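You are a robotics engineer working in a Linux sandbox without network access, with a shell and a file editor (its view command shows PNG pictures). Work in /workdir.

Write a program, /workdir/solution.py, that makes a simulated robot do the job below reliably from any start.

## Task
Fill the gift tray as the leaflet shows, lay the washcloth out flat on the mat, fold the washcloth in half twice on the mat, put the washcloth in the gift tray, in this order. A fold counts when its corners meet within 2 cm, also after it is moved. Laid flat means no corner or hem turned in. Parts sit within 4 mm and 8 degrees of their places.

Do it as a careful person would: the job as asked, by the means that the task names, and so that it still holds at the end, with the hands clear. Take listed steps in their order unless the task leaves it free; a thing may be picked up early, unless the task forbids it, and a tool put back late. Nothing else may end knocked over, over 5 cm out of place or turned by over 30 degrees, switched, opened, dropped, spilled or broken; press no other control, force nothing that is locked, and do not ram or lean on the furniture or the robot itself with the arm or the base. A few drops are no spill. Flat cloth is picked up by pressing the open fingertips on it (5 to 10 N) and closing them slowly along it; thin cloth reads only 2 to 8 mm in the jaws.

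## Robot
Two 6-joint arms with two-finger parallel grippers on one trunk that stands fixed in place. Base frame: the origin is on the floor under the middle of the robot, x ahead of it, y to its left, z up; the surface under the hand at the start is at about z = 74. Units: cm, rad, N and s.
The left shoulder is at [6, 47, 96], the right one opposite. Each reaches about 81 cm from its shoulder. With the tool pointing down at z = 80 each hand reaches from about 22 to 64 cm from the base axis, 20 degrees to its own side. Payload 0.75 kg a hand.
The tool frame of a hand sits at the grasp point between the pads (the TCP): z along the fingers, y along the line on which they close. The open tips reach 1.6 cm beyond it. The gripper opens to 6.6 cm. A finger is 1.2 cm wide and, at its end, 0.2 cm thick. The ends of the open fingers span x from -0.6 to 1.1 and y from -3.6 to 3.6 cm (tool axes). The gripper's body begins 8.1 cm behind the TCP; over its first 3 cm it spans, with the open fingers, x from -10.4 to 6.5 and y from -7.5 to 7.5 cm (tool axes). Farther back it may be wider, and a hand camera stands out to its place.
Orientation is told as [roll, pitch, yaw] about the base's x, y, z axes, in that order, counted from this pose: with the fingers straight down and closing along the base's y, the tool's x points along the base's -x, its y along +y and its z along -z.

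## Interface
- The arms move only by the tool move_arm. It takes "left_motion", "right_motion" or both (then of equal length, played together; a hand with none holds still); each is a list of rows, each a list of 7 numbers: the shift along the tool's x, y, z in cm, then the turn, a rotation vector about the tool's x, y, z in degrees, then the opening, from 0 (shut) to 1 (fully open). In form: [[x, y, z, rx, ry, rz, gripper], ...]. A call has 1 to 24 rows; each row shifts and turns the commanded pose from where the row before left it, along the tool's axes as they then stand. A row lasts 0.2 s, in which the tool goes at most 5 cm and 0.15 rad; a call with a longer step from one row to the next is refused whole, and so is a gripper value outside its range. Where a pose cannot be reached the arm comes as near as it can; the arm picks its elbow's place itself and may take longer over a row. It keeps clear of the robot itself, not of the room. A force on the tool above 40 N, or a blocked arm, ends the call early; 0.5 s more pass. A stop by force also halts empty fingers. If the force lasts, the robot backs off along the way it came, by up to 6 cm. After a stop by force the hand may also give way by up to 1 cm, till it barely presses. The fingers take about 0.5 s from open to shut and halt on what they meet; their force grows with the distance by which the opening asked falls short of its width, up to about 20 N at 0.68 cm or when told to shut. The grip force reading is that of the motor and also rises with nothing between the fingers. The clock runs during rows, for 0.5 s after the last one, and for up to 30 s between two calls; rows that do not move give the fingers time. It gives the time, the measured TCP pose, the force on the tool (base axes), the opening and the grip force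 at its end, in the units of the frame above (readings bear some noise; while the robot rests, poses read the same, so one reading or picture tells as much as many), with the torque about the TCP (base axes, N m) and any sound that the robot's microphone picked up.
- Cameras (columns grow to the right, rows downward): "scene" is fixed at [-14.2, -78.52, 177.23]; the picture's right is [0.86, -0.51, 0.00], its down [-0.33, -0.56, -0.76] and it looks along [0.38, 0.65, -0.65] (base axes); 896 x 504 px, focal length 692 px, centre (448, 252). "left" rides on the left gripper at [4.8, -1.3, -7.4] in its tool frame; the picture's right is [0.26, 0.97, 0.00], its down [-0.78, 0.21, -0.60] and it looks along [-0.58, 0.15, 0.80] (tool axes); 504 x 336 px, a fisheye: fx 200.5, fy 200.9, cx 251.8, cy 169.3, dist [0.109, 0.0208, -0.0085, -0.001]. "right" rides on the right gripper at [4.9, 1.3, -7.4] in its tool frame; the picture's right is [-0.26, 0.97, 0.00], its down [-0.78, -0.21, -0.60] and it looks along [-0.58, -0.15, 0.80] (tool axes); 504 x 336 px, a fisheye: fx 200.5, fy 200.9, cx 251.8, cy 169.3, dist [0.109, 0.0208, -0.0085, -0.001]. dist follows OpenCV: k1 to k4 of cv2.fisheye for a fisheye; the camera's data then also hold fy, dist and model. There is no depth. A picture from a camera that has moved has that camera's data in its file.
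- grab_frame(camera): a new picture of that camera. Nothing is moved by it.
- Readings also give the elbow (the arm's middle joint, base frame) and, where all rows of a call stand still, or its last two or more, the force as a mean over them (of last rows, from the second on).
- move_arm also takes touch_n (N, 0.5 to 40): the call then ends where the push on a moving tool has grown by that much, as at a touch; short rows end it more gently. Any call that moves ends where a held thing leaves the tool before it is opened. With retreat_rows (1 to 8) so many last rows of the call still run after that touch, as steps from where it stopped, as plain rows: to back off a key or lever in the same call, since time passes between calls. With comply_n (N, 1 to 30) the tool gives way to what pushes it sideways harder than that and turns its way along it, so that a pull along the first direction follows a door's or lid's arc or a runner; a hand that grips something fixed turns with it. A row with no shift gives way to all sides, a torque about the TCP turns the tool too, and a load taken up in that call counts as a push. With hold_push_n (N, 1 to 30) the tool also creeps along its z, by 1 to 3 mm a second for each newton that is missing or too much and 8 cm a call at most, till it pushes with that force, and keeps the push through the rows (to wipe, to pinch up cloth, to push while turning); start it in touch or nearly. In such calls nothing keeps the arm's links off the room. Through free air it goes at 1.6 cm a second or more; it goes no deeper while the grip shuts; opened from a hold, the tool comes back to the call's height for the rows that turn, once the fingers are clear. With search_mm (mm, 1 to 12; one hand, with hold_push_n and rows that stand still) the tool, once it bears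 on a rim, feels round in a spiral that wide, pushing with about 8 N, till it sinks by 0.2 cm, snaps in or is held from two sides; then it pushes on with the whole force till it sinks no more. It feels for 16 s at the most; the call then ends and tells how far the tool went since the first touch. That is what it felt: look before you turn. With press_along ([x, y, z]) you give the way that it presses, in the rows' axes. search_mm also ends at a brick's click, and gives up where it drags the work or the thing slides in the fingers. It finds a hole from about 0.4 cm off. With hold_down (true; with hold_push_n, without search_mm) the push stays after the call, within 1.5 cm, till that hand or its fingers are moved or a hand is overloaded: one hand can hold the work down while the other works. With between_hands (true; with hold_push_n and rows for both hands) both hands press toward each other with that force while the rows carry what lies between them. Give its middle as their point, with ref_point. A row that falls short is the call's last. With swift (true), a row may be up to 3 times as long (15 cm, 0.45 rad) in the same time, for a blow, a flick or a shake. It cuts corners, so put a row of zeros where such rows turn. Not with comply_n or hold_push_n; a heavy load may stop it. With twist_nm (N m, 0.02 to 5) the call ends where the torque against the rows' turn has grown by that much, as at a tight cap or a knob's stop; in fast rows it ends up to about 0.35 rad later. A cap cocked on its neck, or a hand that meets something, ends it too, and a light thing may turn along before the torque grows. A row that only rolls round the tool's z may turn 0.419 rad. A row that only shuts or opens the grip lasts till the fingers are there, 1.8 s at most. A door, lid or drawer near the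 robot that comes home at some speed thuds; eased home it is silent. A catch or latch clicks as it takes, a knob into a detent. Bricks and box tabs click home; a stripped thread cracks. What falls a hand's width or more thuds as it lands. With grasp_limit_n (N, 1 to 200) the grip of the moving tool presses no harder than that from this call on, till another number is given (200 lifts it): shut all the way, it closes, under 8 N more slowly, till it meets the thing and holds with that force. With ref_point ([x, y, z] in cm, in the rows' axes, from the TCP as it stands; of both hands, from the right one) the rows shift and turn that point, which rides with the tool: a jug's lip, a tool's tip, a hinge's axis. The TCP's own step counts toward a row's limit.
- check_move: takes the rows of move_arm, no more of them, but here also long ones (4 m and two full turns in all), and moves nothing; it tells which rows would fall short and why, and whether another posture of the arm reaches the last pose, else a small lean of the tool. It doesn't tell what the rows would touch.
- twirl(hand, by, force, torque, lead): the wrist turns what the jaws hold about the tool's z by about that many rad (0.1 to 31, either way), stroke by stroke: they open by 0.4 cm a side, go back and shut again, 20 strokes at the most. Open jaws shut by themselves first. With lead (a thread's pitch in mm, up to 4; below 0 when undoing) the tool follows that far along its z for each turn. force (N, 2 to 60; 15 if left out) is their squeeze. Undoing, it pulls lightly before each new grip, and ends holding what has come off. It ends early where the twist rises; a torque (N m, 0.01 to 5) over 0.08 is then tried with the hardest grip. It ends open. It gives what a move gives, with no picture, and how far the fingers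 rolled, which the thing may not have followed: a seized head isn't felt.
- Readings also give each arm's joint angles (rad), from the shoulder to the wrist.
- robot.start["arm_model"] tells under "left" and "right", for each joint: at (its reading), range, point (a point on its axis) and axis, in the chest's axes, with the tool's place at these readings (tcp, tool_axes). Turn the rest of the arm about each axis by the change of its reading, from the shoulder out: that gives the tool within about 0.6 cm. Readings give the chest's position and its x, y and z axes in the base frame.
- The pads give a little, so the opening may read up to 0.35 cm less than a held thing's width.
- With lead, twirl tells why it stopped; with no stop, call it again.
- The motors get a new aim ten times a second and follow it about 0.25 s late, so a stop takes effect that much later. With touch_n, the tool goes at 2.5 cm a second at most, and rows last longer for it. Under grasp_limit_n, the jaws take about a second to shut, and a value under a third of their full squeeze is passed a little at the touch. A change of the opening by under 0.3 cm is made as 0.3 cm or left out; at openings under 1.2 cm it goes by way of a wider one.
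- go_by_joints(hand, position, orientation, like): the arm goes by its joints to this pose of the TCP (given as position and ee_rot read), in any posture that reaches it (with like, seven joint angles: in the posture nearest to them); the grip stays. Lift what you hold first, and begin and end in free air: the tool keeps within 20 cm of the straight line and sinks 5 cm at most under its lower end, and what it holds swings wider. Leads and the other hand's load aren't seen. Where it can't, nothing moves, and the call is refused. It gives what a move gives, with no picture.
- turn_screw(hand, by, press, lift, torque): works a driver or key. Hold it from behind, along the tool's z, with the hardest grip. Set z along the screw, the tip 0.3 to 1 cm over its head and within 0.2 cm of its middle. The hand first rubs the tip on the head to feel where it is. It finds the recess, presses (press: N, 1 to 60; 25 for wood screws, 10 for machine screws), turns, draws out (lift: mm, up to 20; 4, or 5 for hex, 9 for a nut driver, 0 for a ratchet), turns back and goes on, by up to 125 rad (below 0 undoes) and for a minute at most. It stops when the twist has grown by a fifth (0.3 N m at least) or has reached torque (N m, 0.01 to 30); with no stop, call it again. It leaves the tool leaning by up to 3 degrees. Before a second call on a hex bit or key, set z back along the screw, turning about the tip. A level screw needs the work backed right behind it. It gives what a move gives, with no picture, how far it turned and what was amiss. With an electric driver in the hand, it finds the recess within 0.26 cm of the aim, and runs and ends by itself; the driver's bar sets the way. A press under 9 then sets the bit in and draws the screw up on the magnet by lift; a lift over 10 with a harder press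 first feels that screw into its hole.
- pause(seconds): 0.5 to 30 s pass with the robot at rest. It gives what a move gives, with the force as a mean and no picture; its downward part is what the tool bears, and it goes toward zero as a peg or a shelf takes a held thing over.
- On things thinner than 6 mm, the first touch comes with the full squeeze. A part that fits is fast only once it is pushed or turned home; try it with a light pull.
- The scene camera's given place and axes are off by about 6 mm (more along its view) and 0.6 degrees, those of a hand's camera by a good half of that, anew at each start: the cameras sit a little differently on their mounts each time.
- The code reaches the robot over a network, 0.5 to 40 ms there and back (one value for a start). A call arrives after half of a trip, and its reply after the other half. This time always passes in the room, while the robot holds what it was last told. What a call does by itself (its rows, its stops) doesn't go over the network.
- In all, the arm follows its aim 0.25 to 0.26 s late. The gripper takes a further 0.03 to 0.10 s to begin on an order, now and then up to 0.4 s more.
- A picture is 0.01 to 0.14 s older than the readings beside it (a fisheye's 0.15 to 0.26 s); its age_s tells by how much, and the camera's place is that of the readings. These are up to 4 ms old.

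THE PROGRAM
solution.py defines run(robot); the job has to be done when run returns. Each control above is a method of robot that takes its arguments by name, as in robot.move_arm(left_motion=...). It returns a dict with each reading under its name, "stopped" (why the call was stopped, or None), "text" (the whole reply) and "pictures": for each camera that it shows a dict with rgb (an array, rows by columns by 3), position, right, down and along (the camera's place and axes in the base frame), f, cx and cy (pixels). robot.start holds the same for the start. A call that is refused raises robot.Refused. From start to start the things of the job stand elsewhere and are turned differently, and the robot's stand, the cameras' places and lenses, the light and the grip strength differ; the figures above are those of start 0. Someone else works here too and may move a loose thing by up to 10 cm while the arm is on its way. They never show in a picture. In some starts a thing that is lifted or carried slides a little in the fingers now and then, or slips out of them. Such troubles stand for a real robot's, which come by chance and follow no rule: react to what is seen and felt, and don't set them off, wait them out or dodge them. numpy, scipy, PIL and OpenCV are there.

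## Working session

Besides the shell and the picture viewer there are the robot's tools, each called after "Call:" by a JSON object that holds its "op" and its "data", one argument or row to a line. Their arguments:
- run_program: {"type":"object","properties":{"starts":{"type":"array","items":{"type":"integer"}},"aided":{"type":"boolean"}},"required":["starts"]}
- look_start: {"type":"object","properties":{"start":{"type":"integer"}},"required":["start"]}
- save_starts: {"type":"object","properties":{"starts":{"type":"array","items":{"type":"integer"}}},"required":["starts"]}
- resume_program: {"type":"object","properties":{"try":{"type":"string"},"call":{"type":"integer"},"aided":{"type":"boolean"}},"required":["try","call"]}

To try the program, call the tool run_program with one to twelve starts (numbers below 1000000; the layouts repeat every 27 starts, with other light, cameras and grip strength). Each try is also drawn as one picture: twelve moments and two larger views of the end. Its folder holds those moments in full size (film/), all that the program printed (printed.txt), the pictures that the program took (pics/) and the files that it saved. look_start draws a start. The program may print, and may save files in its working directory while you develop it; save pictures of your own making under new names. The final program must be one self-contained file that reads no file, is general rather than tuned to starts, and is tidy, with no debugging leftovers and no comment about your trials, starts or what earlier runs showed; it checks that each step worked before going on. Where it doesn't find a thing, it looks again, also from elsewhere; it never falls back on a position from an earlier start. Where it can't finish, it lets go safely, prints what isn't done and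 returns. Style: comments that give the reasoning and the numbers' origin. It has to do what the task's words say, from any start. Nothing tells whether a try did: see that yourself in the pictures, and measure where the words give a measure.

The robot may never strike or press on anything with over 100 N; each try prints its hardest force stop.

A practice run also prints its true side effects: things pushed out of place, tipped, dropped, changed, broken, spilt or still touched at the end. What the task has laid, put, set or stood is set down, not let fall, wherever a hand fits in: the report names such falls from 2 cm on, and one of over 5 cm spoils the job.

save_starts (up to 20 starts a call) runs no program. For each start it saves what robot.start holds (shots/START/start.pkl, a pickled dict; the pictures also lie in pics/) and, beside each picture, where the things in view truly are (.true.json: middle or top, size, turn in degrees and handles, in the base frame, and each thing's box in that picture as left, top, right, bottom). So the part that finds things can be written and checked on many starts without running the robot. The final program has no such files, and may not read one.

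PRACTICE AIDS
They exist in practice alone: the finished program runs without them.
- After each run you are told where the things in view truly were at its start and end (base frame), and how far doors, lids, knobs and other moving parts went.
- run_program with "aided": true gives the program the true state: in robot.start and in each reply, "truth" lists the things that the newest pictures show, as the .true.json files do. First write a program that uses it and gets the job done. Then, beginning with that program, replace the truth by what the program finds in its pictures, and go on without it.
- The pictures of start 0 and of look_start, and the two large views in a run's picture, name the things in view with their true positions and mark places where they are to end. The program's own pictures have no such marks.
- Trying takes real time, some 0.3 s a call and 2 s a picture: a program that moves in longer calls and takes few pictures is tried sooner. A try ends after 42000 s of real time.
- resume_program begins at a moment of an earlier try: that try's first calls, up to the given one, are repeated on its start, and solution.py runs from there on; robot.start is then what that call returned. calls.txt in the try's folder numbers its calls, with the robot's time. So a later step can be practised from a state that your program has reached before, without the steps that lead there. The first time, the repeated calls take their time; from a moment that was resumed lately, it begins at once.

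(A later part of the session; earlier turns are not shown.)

```bash
cd /workdir; cat src/d_things.py src/e_bench.py
```

```text
# ---------------------------------------------------------------------------
# Finding things: their colours give a rough pose, their edges the exact one
# ---------------------------------------------------------------------------

class Thing:
    """A shape and its pose, which rides with its carrier: a thing, a hand or None."""

    def __init__(self, shape):
        self.shape, self.name = shape, shape.name
        self.carrier = self.offset = None

    def settle(self, M, carrier):
        self.carrier, self.offset = carrier, M if carrier is None else inv(carrier.pose) @ M

    def rides_on(self, carrier):
        return self.carrier is carrier or (isinstance(self.carrier, Thing) and self.carrier.rides_on(carrier))

    @property
    def pose(self):
        return self.offset if self.carrier is None else self.carrier.pose @ self.offset

    @property
    def middle(self):
        return apply(self.pose, self.shape.middle)

    @property
    def points(self):
        return apply(self.pose, self.shape.points)


def level_grid(low, high, step, z):
    xs, ys = (np.arange(a, b + step / 2, step) for a, b in zip(low, high))
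    return np.stack([*np.meshgrid(xs, ys, indexing="ij"), np.full((len(xs), len(ys)), z)], -1)


def votes(view, colour):
    """For a colour 1, for the bare ground -1, and less against for what may hide it."""
    ground = view.mask("table") | view.mask("mat")
    return np.select([view.mask(colour), ground, view.clear], [1.0, -1.0, -0.4], 0.0)


def candidates(shape, views, area):
    """The likeliest places in an area: spots of the thing's colour and size."""
    part = shape.parts[0]
    grid = level_grid(*area, 0.5, TABLE + part.points[:, 2].mean())
    seen = sum(view.at(view.clear, grid) for view in views)
    plan = sum(view.at(view.mask(part.colour), grid) for view in views) / (seen + 0.5)
    sigma = np.sqrt(shape.size[0] * shape.size[1]) / 3 / 0.5
    blurred = [cv2.GaussianBlur(plan, (0, 0), k * sigma, borderType=cv2.BORDER_CONSTANT) for k in (1, 2.5)]
    score = blurred[0] - blurred[1]
    peaks = (score == cv2.dilate(score, disc(6))) & (score > max(0.01, 0.4 * score.max()))
    return grid[peaks][np.argsort(-score[peaks])[:3]]


def match(shape, stance, views, centre, radius, yaws, floor):
    """Slides the thing's silhouettes, with a border that counts against, over the
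    views' votes. Returns the best agreement (1 at most) and its pose."""
    step = np.clip(shape.size.max() / 40, 0.15, 0.3)
    level = floor + apply(stance, shape.middle)[2]
    half = int((norm(shape.size[:2]) / 2 + shape.size[2] + 1) / step)
    slack = int(radius / step)
    grid = level_grid(centre[:2] - (half + slack) * step, centre[:2] + (half + slack) * step, step, level)
    colours = {part.colour for part in shape.parts} - {None}
    plans = {(view, colour): view.at(votes(view, colour), grid) for view in views for colour in colours}
    best = (-np.inf, None)
    for yaw in yaws:
        M = upright(*centre[:2], floor, yaw) @ stance
        agreement = weight = 0.0
        for (view, colour), plan in plans.items():
            own, other = np.zeros((2, 2 * half + 1, 2 * half + 1), np.uint8)
            for part in shape.parts:
                rays = apply(M, part.corners) - view.eye
                cast = view.eye + rays * ((level - view.eye[2]) / np.minimum(rays[:, 2:], -1.0))
                cells = np.int32(16 * ((cast[:, :2] - centre[:2]) / step + half)[:, ::-1])
                cv2.fillConvexPoly(own if part.colour == colour else other, cv2.convexHull(cells), 1, shift=4)
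            template = (2 * np.float32(own) - cv2.dilate(own, disc(4))) * (1 - other)
            agreement = agreement + cv2.matchTemplate(plan, template, cv2.TM_CCORR)
            weight = weight + cv2.matchTemplate(np.float32(plan != 0), np.abs(template), cv2.TM_CCORR)
        # Half a silhouette is added, so that a glimpse cannot score high.
        score = agreement / (weight + 0.5 * np.abs(template).sum() + 1)
        cell = np.unravel_index(score.argmax(), score.shape)
        if score[cell] > best[0]:
            best = (score[cell], shifted(M, np.r_[(np.array(cell) - slack) * step, 0]))
    return best


def visible_edges(shape, M, view, others):
    """The edges that no part of the thing itself, or of another, hides from a view."""
    edges = shape.edges(apply(inv(M), view.eye))
    points = apply(M, edges[:, :3])
    shown = view.at(view.clear, points) > 0.5
    for other, place in [(shape, M)] + [(thing.shape, thing.pose) for thing in others]:
        eye = apply(inv(place), view.eye)
        rays = apply(inv(place), points) - eye
        for part in other.parts:
            # Its own parts are shrunk, or they would hide their edges; others grow by their error.
            margin = -0.03 if other is shape else 0.08
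            shown &= entry(eye, rays, part.solid + [0, 0, 0, margin]) > 1
    return edges[shown]


# How far a pose may be from the guess (cm and rad): resting on a support, in level
# axes, and held in the jaws, in the tool's axes, where it can slide and swivel.
RESTING = (1.0, 1.0, 0.2, 0.01, 0.01, 0.1)
HELD = (0.5, 0.1, 0.5, 0.015, 0.1, 0.02)


def fit_shape(shape, guess, views, others, reach=5.0, spread=RESTING, axes=None):
    """Fits a shape to the edges in views, from up to `reach` pixels away. Returns
    its pose, the share of its edge points that agree and their number."""
    frame = pose(apply(guess, shape.middle)) if axes is None else axes
    in_frame, change = inv(frame) @ guess, np.eye(4)
    for reach in np.geomspace(reach, 1.5, 4):
        M, sightings, total = frame @ change @ in_frame, [], 0
        for view in views:
            edges = visible_edges(shape, M, view, others)
            points, pixels, normals = find_edges(view, M, edges, view.smooth, reach, least=7.0)
            sightings.append((view, frame, apply(in_frame, points), pixels, normals))
            total += len(edges)
        change, miss, _ = fit_edges(sightings, change, np.eye(4), spread, reach / 3)
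    agreeing = (np.abs(miss) < 0.8).sum()
    return frame @ change @ in_frame, agreeing / (total + 10), agreeing


def facing(view, point, within=60.0):
    return norm(point - view.eye) < within and view.at(view.lens, np.array([point]))[0] > 0.5


def search(shape, views, others, area, floors=(TABLE + 0.25,)):
    """The pose of a shape somewhere in an area (lowest and highest x, y), or None."""
    hits, fits = [], []
    for centre in candidates(shape, views, area):
        near = sorted((view for view in views if facing(view, centre)), key=lambda view: norm(view.eye - centre))[:4]
        for stance, floor in itertools.product(shape.stances if near else [], floors):
            turns = 180 if shape.period else 360 * (abs(stance[2, 2]) < 0.9)
            agreement, M = match(shape, stance, near, centre, 2 + shape.size.max() / 4, range(0, max(turns, 1), 15), floor)
            hits.append((agreement, M @ inv(stance), stance, turns, near))
    for _, base, stance, turns, near in sorted(hits, key=lambda hit: -hit[0])[:3]:
        yaws = yaw_of(base) + (np.arange(-9, 10, 1.5) if turns else np.zeros(1))
        agreement, rough = match(shape, stance, near, base[:3, 3], 1.5, yaws, base[2, 3])
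        # A silhouette may be the same after half a turn; inner edges tell which is right.
        for turn in range(0, max(shape.period, 1), 180) if agreement > 0.15 else []:
            M, share, _ = fit_shape(shape, rough @ upright(0, 0, 0, turn), near, others)
            fits.append((agreement + share, M))
    # True poses score 0.3 to 0.65 by colour and 0.6 to 0.95 by edges.
    score, M = max(fits, key=lambda fit: fit[0], default=(0, None))
    search.last = (score, 0)
    return M if score > 0.8 else None


# ---------------------------------------------------------------------------
# Looking for things, moving among them, taking them and setting them down
# ---------------------------------------------------------------------------

class Lost(Trouble):
    """A grasp or a placing failed; the hand is empty and the step can be tried anew."""


def hand_solids(width, margin):
    """Fingers and body of a hand; the camera stands out at the body's front."""
    return finger_solids(width, margin) + [
        box_solid((-10.4 - margin, -7.5 - margin, -25), (6.5 + margin, 7.5 + margin, -8.1 + margin)),
        box_solid((2, -3.5, -12), (7.0 + margin, 3.5, -6.5 + margin))]


def inside(points, solids):
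    return np.any([(points @ solid[:, :3].T <= solid[:, 3]).all(-1) for solid in solids], axis=0)


def backed(M, distance):
    return M @ pose((0, 0, -distance))


class Grip:
    """A way to hold a thing: the fingertips' place in its frame, the direction
    (yaw) in which the jaws close, what they then read, and a tilt about that line."""

    def __init__(self, tips, closing, width, opening, tilt=0.0, roll=0.0, cost=0.0):
        R = rot(np.radians(roll) * heading(closing - 90)) @ rot(np.radians(tilt) * heading(closing))
        R = R @ spin(closing - 90) @ DOWN_AXES
        self.tool = pose(tips - R @ TIPS, R)
        self.width, self.opening, self.cost = width, opening, cost


# For each shape: the height of the fingertips above its foot, the direction of
# closing, its width there and the opening. In its place the insert stands 1.1 cm
# above the rim, and the gifts have neighbours along x, but for the soap, which has
# the card along y. The tips end 1.3 cm above the insert, or higher on tall things.
GRIPS = {INSERT: (2.1, 90, 5.8, 6.6), REST: (0.9, 90, 3.2, 5.0), CARD: (4.6, 90, 0.2, 3.0),
         SOAP: (2.9, 0, 6.0, 6.6), CANDLE: (2.9, 90, 4.2, 6.2), BOTTLE: (3.3, 90, 3.2, 5.2), BALM: (3.6, 90, 1.7, 3.8)}


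def grips(shape):
    height, closing, width, opening = GRIPS[shape]
    for flip, tilt in itertools.product((0, 180), range(-30, 31, 6)):
        yield Grip(UP * height, closing + flip, width, opening, tilt, cost=abs(tilt))
    if shape is REST:
        # Beside the robot's plate only a hand that leans sideways fits. The rest
        # is light, and tips into the jaws as they close.
        for flip, roll in itertools.product((0, 180), (-24, -16, 16, 24)):
            yield Grip(UP * 1.4, closing + flip, width, 6.0, roll=roll, cost=40 + abs(roll))


class Bench(Body):
    """The robot with what it knows of its table."""

    def __init__(self, robot):
        super().__init__(robot)
        self.things = {shape: Thing(shape) for shape in (TRAY, INSERT, REST, CARD, SOAP, CANDLE, BOTTLE, BALM)}
        self.mat = None
        self.cloth_points = np.zeros((0, 3))

    def known(self, *but):
        return [thing for thing in self.things.values() if thing.offset is not None and thing not in but]

    def load(self, arm):
        return [thing for thing in self.known() if thing.rides_on(arm)]

    def floor(self, point):
        on_mat = np.abs(apply(inv(self.mat), point)[:2]).max() < MAT_HALF
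        return MAT_TOP if on_mat else TABLE

    def other(self, arm):
        return self.right if arm is self.left else self.left

    def nearest(self, point):
        return self.left if point[1] > 0 else self.right

    # ---- moving

    def obstacles(self, *but):
        return np.vstack([np.zeros((0, 3))] + [thing.points for thing in self.known(*but)])

    @staticmethod
    def clashes(M, solids, points):
        """Whether solids in the tool frame would hold any of the points at the pose M."""
        return inside(apply(inv(M), points[norm(points - M[:3, 3]) < 22]), solids).any()

    def travel(self, arm, goal, opening=None, speed=25.0):
        """Goes up, across and down to a pose, no higher than it takes to clear the
        things on the way: what slips from a low hand does not fall far."""
        self.make_way(self.other(arm), goal)
        load, start = self.load(arm), arm.tool
        solids = hand_solids(max(arm.width, opening or 0), 0.8)
        for thing in load:
            to_thing = inv(thing.pose) @ start
            box = box_solid(thing.shape.low - 0.7, thing.shape.high + 0.7)
            solids.append(np.c_[box[:, :3] @ to_thing[:3, :3], box[:, 3] - box[:, :3] @ to_thing[:3, 3]])
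        points = np.vstack([self.obstacles(*load), self.cloth_points])
        lowest = min(start[2, 3], goal[2, 3])
        for z in lowest + np.arange(0, 24):
            ends = [M if z <= M[2, 3] else arm.leaning(raised(M, z - M[2, 3])) for M in (start, goal)]
            joints = [arm.solve(M, WRIST_REACH + 0.7) for M in ends]
            if any(q is None for q in joints):
                continue
            way = [pose(ends[0][:3, 3] + share * (ends[1] - ends[0])[:3, 3],
                        arm.true(joints[0] + share * (joints[1] - joints[0]))[:3, :3])
                   for share in np.linspace(0, 1, 24)[1:-1]]
            if not any(self.clashes(M, solids, points) or arm.meets_plate(M) for M in way):
                break
        path = [M for M, plain in zip(ends, (start, goal)) if M is not plain] + [goal]
        if not self.move(arm, *path, speed=speed, opening=opening):
            self.check_hold(arm)
            raise Lost(f"the {arm.name} hand was stopped on its way")

    def parking(self, arm):
        return arm.reaching((30, arm.side * 38, 102), -arm.side * 50, 10)

    def make_way(self, arm, goal):
        """Parks a hand if it is within 32 cm of where the other one is going."""
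        if arm.side * (arm.tool[1, 3] - goal[1, 3]) < 32 and norm(arm.tool[:3, 3] - self.parking(arm)[:3, 3]) > 3:
            rise = arm.leaning(raised(arm.tool, max(1.0, 92 - arm.tool[2, 3])))
            self.move(arm, *([rise] if arm.can(rise) else []), self.parking(arm), speed=25)

    # ---- looking

    def area(self):
        """The table within reach; it ends 70 cm either side of the mat."""
        middle = self.mat[1, 3]
        return (19, max(-72, middle - 66)), (68, min(60, middle + 66))

    def survey(self, turn=0.0):
        """Pictures of the whole table, from three heights and distances a side."""
        views = []
        for x, z, tilt in ((26, 103, 0), (37, 104, 4), (45, 102, 16)):
            self.move_both({arm: [arm.reaching((x, arm.side * (31 - turn / 3), z), -arm.side * turn, tilt)]
                            for arm in self.arms}, 25, {arm: FULL_OPEN for arm in self.arms if not self.load(arm)})
            views += [self.look(arm) for arm in self.arms]
        return views

    def views_of(self, arm, point, distance):
        """Pictures of a place from two sides, for depth."""
        views = []
        for turn, ahead in ((-35, 0), (35, 14)):
            M = arm.viewing(point, distance, arm.azimuth(point) + turn, 0, ahead)
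            if M is not None:
                aside = shifted(M, heading(arm.azimuth(point) + 90) * turn * distance / 130)
                self.travel(arm, aside if arm.can(aside) else M, None if self.load(arm) else FULL_OPEN)
                views.append(self.look(arm))
        return views

    def spot(self, thing, views, area):
        """Searches pictures for a thing; True if it is there."""
        floors = [TABLE + 0.25]
        insert = self.things[INSERT]
        if thing.shape in POCKETS and insert.carrier is self.things[TRAY]:
            floors += [insert.pose[2, 3] + INSERT_TOP - depth for depth in (0, POCKET_DEPTH)]
        if thing.shape is CARD:
            floors.append(TABLE + 0.9)   # in its rest
        riders = [other for other in self.known() if other.rides_on(thing)]
        M = search(thing.shape, views, self.known(thing, *riders), area, floors)
        if M is None:
            return False
        if thing.offset is not None and thing.shape.period < 360 and M[2, 2] > 0.9:
            # Of the turns that look alike, the one nearest to the last known is meant.
            change = yaw_of(thing.pose) - yaw_of(M)
            M = M @ upright(0, 0, 0, change - (wrap(change, 180) if thing.shape.period else 0))
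        thing.settle(M, self.support(thing, M))
        return True

    def support(self, thing, M):
        """The thing that another one stands in, if any."""
        for shape in (INSERT, REST, TRAY) if thing.shape in POCKETS else (TRAY,) if thing.shape is INSERT else ():
            host = self.things[shape]
            if host.offset is not None and (np.abs(apply(inv(host.pose), M[:3, 3])[:2]) < shape.size[:2] / 2).all():
                return host
        return None

    def find(self, thing, arm=None):
        """Looks for a thing round its last place, then over the whole table, twice."""
        if thing.offset is not None:
            last = np.r_[thing.middle[:2], TABLE + 2]
            views = self.views_of(arm or self.nearest(last), last, 30)
            low, high = self.area()
            if views and self.spot(thing, views, (np.maximum(last[:2] - 16, low), np.minimum(last[:2] + 16, high))):
                return
        for turn in (0, 60):
            if self.spot(thing, self.survey(turn), self.area()):
                return
        raise Trouble(f"the {thing.name} was not found")

    def refit(self, thing, view, reach=9.0):
        """Corrects a thing's pose by a close picture; False if it is not about there."""
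        held = isinstance(thing.carrier, Arm)
        M, share, count = fit_shape(thing.shape, thing.pose, [view], self.known(thing), reach,
                                    *((HELD, view.tool) if held else (RESTING, None)))
        say("refit", thing.name, "held" * held, to_six(inv(thing.pose) @ M) * [1, 1, 1, 57, 57, 57], round(share, 2), count)
        if share < 0.45 or count < 25:
            return False
        thing.settle(M, thing.carrier)
        return True

    # ---- taking and setting down

    def best_grip(self, arm, thing, *places):
        """The most upright grip that suits all the places, or None."""
        riders = [other for other in self.known() if other.rides_on(thing)]
        points = self.obstacles(thing, *riders)
        choices = []
        for grip in grips(thing.shape):
            tools = [place @ grip.tool for place in places]
            if not all(arm.can(M, backed(M, 4)) for M in tools):
                continue
            if any(self.clashes(M, hand_solids(grip.opening if M is tools[0] else grip.width + 0.8, 0.1), points)
                   for M in tools):
                continue
            # Far from the ends of the wrist's roll there is room to correct.
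            choices.append((grip.cost + max(abs(arm.solve(M)[5]) for M in tools), len(choices), grip))
        return min(choices)[2] if choices else None

    def check_hold(self, arm):
        """Raises Lost if the thing in a hand has slipped out."""
        for thing in self.load(arm):
            if thing.carrier is arm and arm.width < 0.5 * GRIPS[thing.shape][2]:
                thing.settle(thing.pose, None)
                raise Lost(f"the {thing.name} slipped out of the {arm.name} hand")

    def take(self, arm, thing, goal):
        """Grips a thing so that it can be set down at the goal, and lifts it 1 cm."""
        grip = self.best_grip(arm, thing, thing.pose, goal)
        if grip is None:
            raise Trouble(f"the {arm.name} hand has no grip on the {thing.name}")
        top = max(other.points[:, 2].max() for other in self.known() if other is thing or other.rides_on(thing))
        depth = top - apply(thing.pose @ grip.tool, TIPS)[2]
        self.travel(arm, arm.leaning(backed(thing.pose @ grip.tool, depth + 2.0)), grip.opening)
        # The last look comes as late as it can, for the thing may have been moved.
        if not self.refit(thing, self.look(arm)):
            raise Lost(f"the {thing.name} is no longer where it was")
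        target = thing.pose @ grip.tool
        self.move(arm, backed(target, depth + 0.7), speed=10)
        self.creep(arm, backed(target, depth + 0.5), TIPS, 0.15, 2)
        self.move(arm, target, speed=7, free=False)
        say("take", thing.name, apply(inv(target), apply(arm.tool, TIPS)) - TIPS, arm.force)
        if abs(arm.tool[2, 3] - target[2, 3]) < 0.6:
            self.grip(arm, 0)
            say("width", arm.width, arm.squeeze)
            # The pads give by up to 0.35 cm.
            if max(grip.width - 0.5, grip.width / 3) < arm.width < grip.width + 0.25:
                # Closing centres the thing between the pads, and squares it to them.
                slide = (inv(arm.tool) @ target)[:3, 3] * (1, 0, 1)
                thing.settle(arm.tool @ pose(slide) @ inv(grip.tool), arm)
                self.move(arm, raised(target, 1.0), speed=8)
                self.check_hold(arm)
                return
            self.grip(arm, grip.opening)
        self.move(arm, backed(target, depth + 2.0), speed=10)
        raise Lost(f"the {arm.name} hand missed the {thing.name}")

    def let_go(self, arm, thing, carrier):
        """Opens the jaws by no more than neighbours allow, and backs off."""
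        thing.settle(thing.pose, carrier)
        self.grip(arm, min(arm.width + 1.4, FULL_OPEN))
        top = max(other.points[:, 2].max() for other in self.known() if other is thing or other.rides_on(thing))
        self.move(arm, backed(arm.tool, top - apply(arm.tool, TIPS)[2] + 2.5), speed=12)

    def hover(self, arm, thing, goal):
        """Carries a thing to a pose and sees how it now sits in the jaws."""
        self.travel(arm, goal @ inv(thing.offset), speed=18)
        view = self.look(arm)
        self.check_hold(arm)
        self.refit(thing, view) or self.refit(thing, view, 25.0)
        return view

    def set_down(self, arm, thing, goal):
        self.hover(arm, thing, raised(goal, 1.5))
        self.move(arm, raised(goal, -0.1) @ inv(thing.offset), speed=6, free=False)
        say("set down", thing.name, to_six(inv(goal) @ thing.pose), arm.force)
        self.check_hold(arm)
        self.let_go(arm, thing, None)
        thing.settle(upright(*thing.pose[:2, 3], goal[2, 3], yaw_of(thing.pose)), None)

    def fit_in(self, arm, thing, host, seat, depth):
        """Lowers a held thing into its seat (a pose in the host), so deep below a rim."""
        def tool_for(height):
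            return host.pose @ raised(seat, height) @ inv(thing.offset)

        def height():
            return (inv(host.pose @ seat) @ thing.pose)[2, 3]

        for attempt in range(6):
            view = self.hover(arm, thing, host.pose @ raised(seat, depth + 1.0))
            if not self.refit(host, view):
                self.find(host, arm)
                continue
            foot = thing.offset[:3, 3]
            self.move(arm, tool_for(depth + 0.45), speed=5)
            self.creep(arm, tool_for(depth + 0.3), foot, 0.09, 3)
            say("over", to_six(inv(host.pose @ seat) @ thing.pose) * [1, 1, 1, 57, 57, 57], arm.force)
            self.move(arm, tool_for(depth - 0.9), speed=3, free=False)
            say("down", to_six(inv(host.pose @ seat) @ thing.pose) * [1, 1, 1, 57, 57, 57], arm.force)
            if height() > depth - 0.45:
                self.look(arm)
                reply = self.push(arm, 8, 4, search_mm=4)
                say("search", to_six(inv(host.pose @ seat) @ thing.pose) * [1, 1, 1, 57, 57, 57], arm.force,
                    [line for line in reply["text"].split("\n") if "search" in line or "felt" in line or "first touch" in line])
            elif height() > 0.2:
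                self.move(arm, raised(arm.tool, -height() - 0.1), speed=4, free=False)
                say("seat", to_six(inv(host.pose @ seat) @ thing.pose) * [1, 1, 1, 57, 57, 57], arm.force)
                if height() > 0.3:
                    self.push(arm, 8, 4)
            self.check_hold(arm)
            if height() < 0.5:
                self.look(arm)
                self.let_go(arm, thing, host)
                thing.settle(host.pose @ seat, host)
                return
            self.move(arm, raised(arm.tool, depth + 1.0 - height()), speed=6)
        raise Trouble(f"the {thing.name} would not go into the {host.name}")

    def persist(self, thing, step, tries=5):
        """Runs a step on a thing; after a failed grasp it finds the thing and starts over."""
        for _ in range(tries):
            try:
                return step()
            except Lost as reason:
                say("LOST", reason)
                if not isinstance(thing.carrier, Arm):
                    self.find(thing)
        raise Trouble(f"the {thing.name} could not be handled")
```

```bash
cd /workdir; cat src/f_tray.py src/g_cloth.py; for f in dev/log.py dev/xc.py dev/rd.py dev/mock.py dev/t_mock5.py dev/sheet.py dev/truth.py; do echo "#### $f"; cat $f; done
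```

```text
# ---------------------------------------------------------------------------
# Filling the tray
# ---------------------------------------------------------------------------

GIFTS = (SOAP, CANDLE, BOTTLE, BALM)
CLOTH_PLACE = np.array([0.0, -3.3, TRAY_FLOOR])   # the middle of the tray's free part


def seat_of(shape):
    return BAY if shape is INSERT else pose((*POCKETS[shape], INSERT_TOP - POCKET_DEPTH))


class Packer(Bench):
    """Steps 1 to 5 of the leaflet."""

    def take_stock(self, views):
        """Finds all the rigid things, and the room that the cloth takes."""
        views = self.survey() + views
        low, high = self.area()
        tray, rest, card = (self.things[shape] for shape in (TRAY, REST, CARD))
        for shape in (TRAY, INSERT) + GIFTS:
            if not self.spot(self.things[shape], views, (low, high)):
                self.find(self.things[shape])
        # The tray looks the same from both ends, but the gifts leave the insert's bay free.
        if np.mean([apply(inv(tray.pose), self.things[shape].middle)[1] for shape in GIFTS]) > 0:
            places = {shape: self.things[shape].pose for shape in GIFTS}
            tray.settle(tray.pose @ upright(0, 0, 0, 180), None)
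            for shape, place in places.items():
                self.things[shape].settle(place, self.things[shape].carrier)
        for shape in GIFTS:
            self.face(self.things[shape], yaw_of(tray.pose))
        # The rest is of the tray's wood, so it is sought beside the tray.
        if not self.spot(rest, views, ((low[0], tray.points[:, 1].max() + 2), high)):
            self.find(rest)
        # The card stands 0.8 cm above the rest's foot, with its print (its -y) to the front.
        self.face(rest, -90)
        card.settle(rest.pose @ pose((0, 0, 0.8)), rest)
        self.cloth_points = cloth_hull(views, (low, high), self.known())

    @staticmethod
    def face(thing, yaw):
        """Of the turns of a standing thing that look alike, takes the nearest to a yaw."""
        if thing.pose[2, 2] > 0.9:
            change = yaw - yaw_of(thing.pose)
            turn = change - (wrap(change, thing.shape.period) if thing.shape.period else 0)
            thing.settle(thing.pose @ upright(0, 0, 0, turn), thing.carrier)

    def tray_shift(self):
        """The least shift that takes the tray off the mat and brings all that is to be
        done in it within easy reach, but no nearer to the leaflet behind the mat."""
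        tray, arm = self.things[TRAY].pose, self.right
        outline = apply(tray, TRAY.edges(None)[::3, :3])
        work = apply(tray, [(-8.3, 10.2, 0), (8.3, 10.2, 0), (-5, -8, 0), (5, -8, 0)])
        shifts = level_grid((-14, -24), (10, 8), 1.0, 0.0).reshape(-1, 3)
        for shift in shifts[np.argsort(norm(shifts))]:
            off_mat = np.abs(apply(inv(self.mat), outline + shift)[:, :2]).max(1).min() > MAT_HALF + 1
            in_reach = norm((work + shift - arm.shoulder)[:, :2]).max() < 55 and (work + shift)[:, 0].min() > 27
            if off_mat and in_reach and outline[:, 0].max() + shift[0] <= max(56, outline[:, 0].max()):
                return shift
        return np.zeros(3)

    def clear_mat(self):
        """Draws the tray aside by its wall, if it is in the way or out of reach."""
        tray, arm = self.things[TRAY], self.right
        shift = self.tray_shift()
        say("tray shift", shift)
        if norm(shift) < 1.5:
            return
        shift = shift + unit(shift)   # the arm trails, and the tray may turn a little
        points, way = self.obstacles(tray), tray.pose[:3, :3].T @ unit(shift)
        choices = []
        for *point, dx, dy, _ in polyline(rectangle(0, 0, 20.6, 27.0, TRAY_RIM - 1.2), 0.5):
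            beside_stop = abs(point[1] - 6.9) < 2
            if beside_stop or min(10.3 - abs(point[0]), 13.5 - abs(point[1]), key=lambda gap: gap < 0.1) < 2:
                continue
            for flip in (90, 270):
                grip = Grip(np.array(point), bearing((dx, dy)) + flip, 0.6, 2.6)
                M = tray.pose @ grip.tool
                # Drawn along a line through its middle, the tray does not turn.
                cost = abs(np.cross(point, way)[2]) + 3 * (point @ way < 0) + abs(wrap(yaw_of(M) - 180)) / 200
                choices.append((cost, len(choices), grip, M))
        for _, _, grip, M in sorted(choices):
            if arm.can(M, backed(M, 4), shifted(M, shift)) and not self.clashes(M, hand_solids(grip.opening, 0.3), points):
                break
        else:
            raise Trouble("the tray cannot be drawn off the mat")
        self.travel(arm, backed(M, 7), grip.opening)
        if not self.refit(tray, self.look(arm)):
            raise Lost("the tray is no longer where it was")
        M = tray.pose @ grip.tool
        self.move(arm, backed(M, 2), M, speed=8)
        self.grip(arm, 0)
        if 0.3 < arm.width < 0.9:
            self.move(arm, shifted(M, shift), speed=6, free=False)
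            tray.settle(shifted(tray.pose, (arm.tool - M)[:3, 3] * (1, 1, 0)), None)
        self.grip(arm, grip.opening)
        self.move(arm, arm.leaning(backed(arm.tool, 9)), speed=12)
        self.find(tray, arm)
        if norm(self.tray_shift()) > 2.5:
            raise Lost("the tray is not yet clear of the mat")

    def push_out(self, insert, goal):
        """Pushes the insert away from the robot's plate, beside which no hand can close
        on it. Both fingers bear on its long side, leaning so that the hand stays clear."""
        arm = self.left
        way = unit(goal[:3, 3] - insert.pose[:3, 3])
        behind = insert.pose[:3, 3] - way * (INSERT.size[1] / 2 + 1.0) + UP * 2.0
        M = arm.hand(behind, bearing(way), 30, bearing(-way), TIPS)
        self.travel(arm, raised(M, 5), FULL_OPEN)
        if not self.refit(insert, self.look(arm)):
            raise Lost("the insert is no longer where it was")
        M = shifted(M, (insert.pose[:3, 3] - way * (INSERT.size[1] / 2 + 1.0) + UP * 2.0) - behind)
        end = shifted(M, (goal[:3, 3] - insert.pose[:3, 3]) @ way * way)
        self.move(arm, shifted(M, UP * 2 - way * 0.6), shifted(M, -way * 0.6), shifted(end, way * 0.4), speed=5, free=False)
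        self.move(arm, shifted(end, UP * 5 - way * 0.5), speed=10)
        insert.settle(goal, None)
        self.find(insert, arm)

    def free_at(self, thing, place, margin):
        """Whether a thing would stand there with so much room round it."""
        riders = [other for other in self.known() if other.rides_on(thing)]
        points = apply(inv(place), np.vstack([self.obstacles(thing, *riders), self.cloth_points]))
        return not (np.abs(points[:, :2]) < thing.shape.size[:2] / 2 + margin).all(1).any()

    def meeting_place(self, thing, takes):
        """A free place between the arms where the left hand can set a thing down
        and `takes` says that the right hand can go on with it."""
        places = [upright(x, y, 0, yaw) for x in range(28, 43, 2) for y in range(-14, 9, 2)
                  for yaw in yaw_of(thing.pose) + np.array([0, 30, -30, 60, -60, 90])]
        def stretch(place):
            turned = abs(wrap(yaw_of(place) - yaw_of(thing.pose))) / 60
            return max(norm((place[:3, 3] - arm.shoulder)[:2]) for arm in self.arms) + turned + 8 / (place[0, 3] - 26)
        for place in sorted(places, key=stretch):
            place = raised(place, self.floor(place[:3, 3]))
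            if self.free_at(thing, place, 3.5) and takes(place) and self.best_grip(self.left, thing, thing.pose, place):
                return place
        raise Trouble(f"there is no free place to hand the {thing.name} over")

    def carry(self, arm, thing, goal):
        if thing.carrier is not arm:
            self.take(arm, thing, goal)
        self.set_down(arm, thing, goal)

    def bring_card(self):
        """The card cannot stand alone, so the left hand brings it in its rest."""
        rest, card = self.things[REST], self.things[CARD]
        goal = self.things[TRAY].pose @ BAY @ seat_of(CARD)
        def takes(place):
            return self.best_grip(self.right, card, place @ card.offset, goal)
        if card.carrier is rest and not takes(rest.pose):
            if self.rest_home is None:
                self.rest_home = rest.pose
            self.carry(self.left, rest, self.meeting_place(rest, takes))

    def bring_insert(self):
        insert, goal = self.things[INSERT], self.things[TRAY].pose @ BAY
        def takes(place):
            return self.best_grip(self.right, insert, place, goal)
        if takes(insert.pose):
            return
        if insert.carrier is not self.left and not self.best_grip(self.left, insert, insert.pose):
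            outward = insert.pose[:3, 1] * np.sign(insert.pose[0, 1])
            place = shifted(insert.pose, outward * max(0.0, 27.3 - insert.pose[0, 3]))
            if not (self.free_at(insert, place, 0.8) and self.best_grip(self.left, insert, place)):
                self.persist(self.things[REST], self.bring_card)
            if not self.best_grip(self.left, insert, insert.pose):
                self.push_out(insert, place)
        self.carry(self.left, insert, self.meeting_place(insert, takes))

    def seated(self, shape, views):
        """Whether pictures show a part within 3 mm and 6 degrees of its seat."""
        thing, host = self.things[shape], self.things[TRAY if shape is INSERT else INSERT]
        seat = host.pose @ seat_of(shape)
        M, share, _ = fit_shape(shape, seat, views, self.known(thing), 6.0, (0.5, 0.5, 0.3, 0.05, 0.05, 0.1))
        miss = to_six(inv(seat) @ M)
        say("seated", shape.name, miss * [1, 1, 1, 57, 57, 57], round(share, 2))
        return share > 0.4 and norm(miss[:2]) < 0.3 and abs(miss[2]) < 0.45 and norm(miss[3:]) < np.radians(6)

    def pack(self, shape):
        """Takes a part with the right hand and puts it into its seat."""
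        arm, thing, host = self.right, self.things[shape], self.things[TRAY if shape is INSERT else INSERT]
        if thing.carrier is not arm:
            self.take(arm, thing, host.pose @ seat_of(shape))
        self.fit_in(arm, thing, host, seat_of(shape), TRAY_RIM - TRAY_FLOOR if shape is INSERT else POCKET_DEPTH)
        view = self.look(arm)
        self.refit(host, view)
        if not self.seated(shape, [view]) and not self.seated(shape, self.views_of(arm, thing.middle, 22)):
            raise Lost(f"the {thing.name} is not in its seat")

    def return_rest(self):
        """Puts the rest back within 3 cm of where it stood, farther out if the plate needs it."""
        rest = self.things[REST]
        if self.rest_home is not None:
            home = shifted(self.rest_home, (np.clip(27 - self.rest_home[0, 3], 0, 3), 0, 0))
            self.carry(self.left, rest, home)

    def fill_tray(self):
        things = self.things
        self.rest_home = None
        self.persist(things[TRAY], self.clear_mat)
        self.persist(things[INSERT], lambda: (self.bring_insert(), self.pack(INSERT)))
        self.persist(things[REST], self.bring_card)
        for shape in (CARD,) + GIFTS:
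            self.persist(things[shape], lambda: self.pack(shape))
        self.persist(things[REST], self.return_rest)


def cloth_hull(views, area, things):
    """Points that all pictures show as cloth: the room that it may take."""
    layers = []
    for z in TABLE + np.array([0.5, 2.0, 3.5, 5.0]):
        grid = level_grid(*area, 1.0, z)
        seen, cloth = (sum(view.at(image(view), grid) for view in views) for image in
                       (lambda view: view.clear, lambda view: view.mask("cloth")))
        layers.append(grid[(seen > 1.5) & (cloth > 0.7 * seen)])
    return np.vstack(layers)
#### dev/log.py


# ---- development only: logging wrapper ----
import pickle, traceback
np.set_printoptions(precision=2, suppress=True, linewidth=200)
class Logged:
    def __init__(s, robot):
        s.r = robot; s.start = robot.start; s.Refused = robot.Refused; s.log = [('start', {}, robot.start)]
        s.truth = {a['name'] + ('_goal' if 'top' in a and a['name'] == 'gift tray' else ''): a for a in robot.start.get('truth') or []}
        s.time = 0; s.n = 0
    def __getattr__(s, name):
        f = getattr(s.r, name)
        def g(**k):
            r = f(**k); s.n += 1; s.log.append((name, k, r)); s.time = r.get('time', s.time)
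            for a in r.get('truth') or []:
                s.truth[a['name'] + ('_goal' if 'top' in a and a['name'] == 'gift tray' else '')] = a
            if r.get('stopped'): s.note('say', text='STOP ' + str(r['stopped']))
            if 'out of reach' in r['text']: s.note('say', text='SHORT ' + str([l for l in r['text'].split(chr(10)) if 'out of reach' in l]))
            return r
        return g
    def note(s, tag, **k): s.log.append(('note', dict(tag=tag, n=s.n, time=s.time, **k), {}))
    def save(s): pickle.dump(s.log, open('log.pkl', 'wb'))
LOG = None
_look = Body.look
def _logged_look(self, arm):
    v = _look(self, arm)
    LOG.note('view', arm=arm.name, q=v.q, errors=arm.errors.copy(), mounts=list(arm.mounts), width=arm.width, camera=v.camera, tool=v.tool, colour=self.table_colour[arm.name])
    return v
Body.look = _logged_look
def say(*a): LOG.note('say', text=' '.join(map(str, a)))
def logged(main):
    def run(robot):
        global LOG
        LOG = Logged(robot); t0 = time.time()
        try: main(LOG)
        except Exception as e: LOG.note('say', text=traceback.format_exc()); print('EXC', repr(e))
        finally:
            LOG.save(); print('sim', LOG.time, 'real', round(time.time() - t0), 'cpu', round(time.process_time()))
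    return run
def TP(name):
    a = LOG.truth[name]; return upright(*a['centre'], a.get('yaw', 0))
#### dev/xc.py
# ---- shared aided helpers ----
LAYOUT = {(37.8,-21.3):0,(40.0,-38.2):1,(42.8,-43.3):2,(38.8,-28.6):3,(55.7,-30.6):4,(45.0,-24.3):5,(36.4,-34.5):6,(44.0,-43.5):7,(47.2,-35.2):8,(44.5,-37.8):9,(44.6,-36.6):10,(34.9,-35.0):11,(55.2,-41.1):12,(52.0,-37.7):13,(40.7,-28.6):14,(43.8,-26.4):15,(46.8,-44.6):16,(45.4,-29.7):17,(37.3,-45.2):18,(37.4,-45.6):19,(45.6,-44.9):20,(45.2,-51.8):21,(45.4,-45.3):22,(44.0,-23.1):23,(54.1,-34.1):24,(39.1,-32.8):25,(44.0,-46.5):26}
def layout():
    c = LOG.truth['gift tray']['centre'][:2]
    return LAYOUT[min(LAYOUT, key=lambda k: norm(np.array(k) - c))]
def near(yaw, to, period=180): return to + wrap(yaw - to, period)
def viewing(arm, point, distance, yaw, tilt=0.0, ahead=8.0):
    point = np.array(point, float)
    for t in range(int(tilt), 80, 3):
        M = arm.hand(point, yaw, t)
        d = M[:3, :3] @ np.array([-np.sin(np.radians(ahead)), 0, np.cos(np.radians(ahead))])
        M[:3, 3] = point - distance * d - M[:3, :3] @ arm.mount()[:3, 3]
        if arm.solve(M) is not None: return M
    raise Trouble('no view')
def start_aided(robot):
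    global G, MAT
    b = Body(robot); MAT, views = calibrate(b)
    LOG.note('cal', mat=MAT, errors={a.name: a.errors for a in b.arms}, mounts={a.name: a.mounts for a in b.arms})
    G = MAT @ inv(upright(*LOG.truth['mat']['top'], 0))
    return b
def scene(b, tag, show=True):
    if b.moved: b.pause()
    b.robot.grab_frame(camera='scene'); w = LOG.truth['washcloth']; LOG.note('scene', name=tag)
    C = apply(G, w['own_corners'])
    if show: say(tag, (C - MAT[:3, 3]).round(1).tolist(), w['lies_open'])
    return C
#### dev/rd.py
import sys,pickle,glob; sys.path.insert(0,'/workdir/dev')
import os
SRC=sorted(glob.glob('/workdir/src/[a-y]_*.py'))
exec(''.join(open(f).read() for f in SRC))
from sheet import sheet
np.set_printoptions(precision=2,suppress=True,linewidth=200)
def rd(run): return pickle.load(open(f'/workdir/runs/{run}/log.pkl','rb'))
def calls(log): return [e for e in log if e[0] not in ('note','start')]
def tdict(tr): return {a['name']+('_goal' if 'top' in a and a['name']=='gift tray' else ''):a for a in tr or []}
def views(log, final=True):
    """Views of a log; calibration pictures get the final calibration"""
    st=log[0][2]; arms={h:Arm(h,st) for h in ('left','right')}; out=[]; tr=tdict(st.get('truth'))
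    cal=[k for n,k,r in log if n=='note' and k['tag']=='cal']
    for n,k,r in log:
        if r.get('truth'): tr={**tr,**tdict(r['truth'])}
        if n=='grab_frame': pic=r['pictures'][k['camera']]
        if n=='note' and k['tag']=='view':
            a=arms[k['arm']]; a.q=k['q']; a.errors=k['errors']; a.mounts=k['mounts']; a.width=k['width']
            if final and cal and k['n']<=cal[0]['n']: a.errors=cal[0]['errors'][a.name]; a.mounts=cal[0]['mounts'][a.name]
            v=View(pic,a.tool@a.mount(),a); v.balance(k['colour']); v.truth=tr; v.n=k['n']; v.width=a.width; out.append(v)
    return out
def bgr(v): return np.uint8(v.rgb[:,:,::-1]).copy()
def TPv(v,name): a=v.truth[name]; return upright(*a['centre'],a.get('yaw',0))
def rectify(v,F,xr,yr,res,z=0):
    X,Y=np.meshgrid(np.arange(xr[0],xr[1],res),np.arange(yr[1],yr[0],-res))
    uv=v.project(apply(F,np.stack([X,Y,np.full_like(X,z)],-1))).astype(np.float32)
    return cv2.remap(bgr(v),uv[...,0],uv[...,1],cv2.INTER_CUBIC)
def says(run, grep=''):
    for n,k,r in rd(run):
        if n=='note' and k['tag']=='say' and grep in k['text']: print(f"[{k['n']} t{k['time']:.0f}]",k['text'])
def shots(log):
    """(call number, camera, picture, scene tag)"""
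    out=[]; n=0
    for i,(nm,k,r) in enumerate(log):
        if nm in('note','start'): continue
        n+=1
        if nm=='grab_frame':
            nx=log[i+1][1] if i+1<len(log) else {}
            out.append((n,k['camera'],r['pictures'][k['camera']],nx.get('name','')))
    return out
def crop(p,P,half=130):
    C=inv(camera_pose(p)); c=apply(C,P); u=np.array([p['cx'],p['cy']])+p['f']*c[:2]/c[2]; h=int(half*140/c[2])
    im=cv2.getRectSubPix(np.ascontiguousarray(p['rgb'][:,:,::-1]),(3*h,2*h),tuple(map(float,u))); return cv2.resize(im,(504,336),interpolation=cv2.INTER_CUBIC)
def film(run,lo=0,hi=9999,cams=('scene','left','right'),cols=5,scale=0.75,P=(40,0,85),half=130,out='/workdir/dev/v.png',show=True):
    S=[s for s in shots(rd(run)) if lo<=s[0]<=hi and s[1] in cams]
    ims=[crop(p,P,half) if c=='scene' else p['rgb'][:,:,::-1] for n,c,p,t in S]; lab=[f'{run[-2:]} {n} {c[0]} {t}' for n,c,p,t in S]
    if show: sheet(ims,cols,labels=lab,scale=scale,out=out)
    return ims,lab
TN={'tray':'gift tray','insert':'wooden insert','candle':'lavender candle','bottle':'bath salts bottle','lip balm':'lip balm','soap':'honey soap','card':'gift card','card rest':'card rest'}
SHAPES=[TRAY,INSERT,CANDLE,BOTTLE,BALM,SOAP,CARD,REST]
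def calG(log):
    cal=[k for n,k,r in log if n=='note' and k['tag']=='cal'][0]
    for n,k,r in log:
        t=tdict(r.get('truth'))
        if 'mat' in t: return cal['mat']@inv(upright(*t['mat']['top'],0))
def truepose(tr,sh,G):
    a=tr[TN[sh.name]]; return G@upright(*a['centre'],a['yaw'])@pose((0,0,-a['size'][2]/2))
#### dev/mock.py
"""Kinematics-only stand-in for the robot: catches exceptions and reach problems offline."""
import sys; sys.path.insert(0,'/workdir/dev')
import numpy as np
from mont import load; from truth import truth
from scipy.spatial.transform import Rotation as Rot
class Mock:
    class Refused(Exception): pass
    def __init__(s,S,n):
        s.S=S; s.start=dict(load(n%27)); t=truth(n); s.tr=[dict(a,name=k.replace('_goal','')) for k,a in t.items()]; s.start['truth']=s.tr
        s.arms={h:S.Arm(h,s.start) for h in ('left','right')}; s.cmd={h:a.nominal(a.q) for h,a in s.arms.items()}; s.t=0; s.w={h:6.6 for h in s.arms}; s.hook=None; s.held={}
    def reply(s):
        r=dict(stopped=None,text='',time=s.t,truth=s.tr,pictures={})
        for h,a in s.arms.items():
            M=a.nominal(a.q); r[h+'_position']=M[:3,3].tolist(); r[h+'_ee_rot']=Rot.from_matrix(M[:3,:3]@s.S.DOWN_AXES).as_euler('xyz').tolist()
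            r[h+'_joint angles']=np.insert(a.q,2,0).tolist(); r[h+'_contact_force']=[0,0,0]; r[h+'_gripper_width']=max(s.w[h],s.held.get(h,0.4)); r[h+'_gripper_force']=10
        return r
    def move_arm(s,left_motion=None,right_motion=None,**k):
        for h,rows in (('left',left_motion),('right',right_motion)):
            if rows is None: continue
            assert 1<=len(rows)<=24; a=s.arms[h]; n=len(rows)
            for r in rows:
                assert np.linalg.norm(r[:3])<=5 and np.linalg.norm(np.radians(r[3:6]))<=0.15 or np.allclose(r[3:5],0),r
                s.cmd[h]=s.cmd[h]@s.S.from_six(np.r_[r[:3],np.radians(r[3:6])]); a.q=a.invert(s.cmd[h],a.q); s.w[h]=r[6]*6.6
                e=np.linalg.norm(s.S.to_six(s.S.inv(a.nominal(a.q))@s.cmd[h]))
                if e>0.1 or (a.q<a.range[:,0]).any() or (a.q>a.range[:,1]).any() or abs(a.q[3])>1.5 or a.q[4]<0.12: print('   !!',h,s.cmd[h][:3,3].round(),'e',round(e,2),a.q.round(2))
        s.t+=0.2*n+0.5; return s.reply()
    def pause(s,seconds): s.t+=seconds+0.5; return s.reply()
    def grab_frame(s,camera):
        if s.hook: s.hook(s)
        return dict(stopped=None,text='',truth=s.tr,pictures={})
#### dev/t_mock5.py
import sys,os; sys.path.insert(0,'/workdir/dev'); sys.path.insert(0,'/workdir'); os.chdir('/tmp')
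import solution as S, numpy as np
from mock import Mock
for n in (1,2,13,16,18,20,22,26,4,24):
    m=Mock(S,n); mat=[a for a in m.tr if a['name']=='mat'][0]['top']; w=[a for a in m.tr if a['name']=='washcloth'][0]
    S.calibrate=lambda b:(S.upright(*mat,0),[]); S.Body.look=lambda s,a:None
    sc=S.__dict__.setdefault('_scene',S.scene)
    def scene(b,tag,show=True):
        sq=lambda c:[[c[0]+i*15,c[1]+j*15,74.3] for i,j in((-1,-1),(1,-1),(1,1),(-1,1))]
        if tag in('A','B','C','D'): w['own_corners']=sq((39,np.clip(mat[1],-3,7)+1)); w['lies_open']=0.9
        if tag=='flat': w['own_corners']=sq((min(mat[0],max(mat[0]-3,39.4)),mat[1]))
        if tag=='fold1': c=w['own_corners']; w['own_corners']=[c[0],c[0],c[3],c[3]]
        if tag=='fold2': c=w['own_corners']; w['own_corners']=[c[0 if mat[1]>-5 else 3]]*4
        return sc(b,tag,show)
    S.scene=scene; print('==',n); S.run(m)
    for e in S.LOG.log:
        if e[0]=='note' and 'Traceback' in e[1].get('text',''): print(e[1]['text'][-420:])
#### dev/sheet.py
import sys,cv2,numpy as np,os
def sheet(ims,cols,out='/workdir/dev/v.png',labels=None,scale=1.0):
    ims=[cv2.imread(i) if isinstance(i,str) else np.ascontiguousarray(i) for i in ims]
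    if scale!=1: ims=[cv2.resize(i,None,fx=scale,fy=scale,interpolation=cv2.INTER_CUBIC if scale>1 else cv2.INTER_AREA) for i in ims]
    h=max(i.shape[0] for i in ims); w=max(i.shape[1] for i in ims)
    rows=-(-len(ims)//cols); S=np.zeros((rows*h,cols*w,3),np.uint8)
    for k,i in enumerate(ims):
        y,x=k//cols*h,k%cols*w; S[y:y+i.shape[0],x:x+i.shape[1]]=i
        if labels: cv2.putText(S,str(labels[k]),(x+3,y+14),0,0.5,(0,255,255),1)
    cv2.imwrite(out,S)
if __name__=='__main__':
    cols=int(sys.argv[1]); sc=float(sys.argv[2]); f=sys.argv[3:]
    sheet(f,cols,labels=[os.path.basename(x)[:-4] for x in f],scale=sc)
#### dev/truth.py
import json
def truth(s):
    d={}
    for c in ('left','right','scene'):
        for a in json.load(open(f'/workdir/shots/{s%27}/pics/000_{c}.true.json'))['things']:
            d[a['name']+('_goal' if 'top' in a and a['name']=='gift tray' else '')]=a
    if 'mat' not in d: d['mat']={'top':[49.4,9,74.2],'guess':1}
    return d
```

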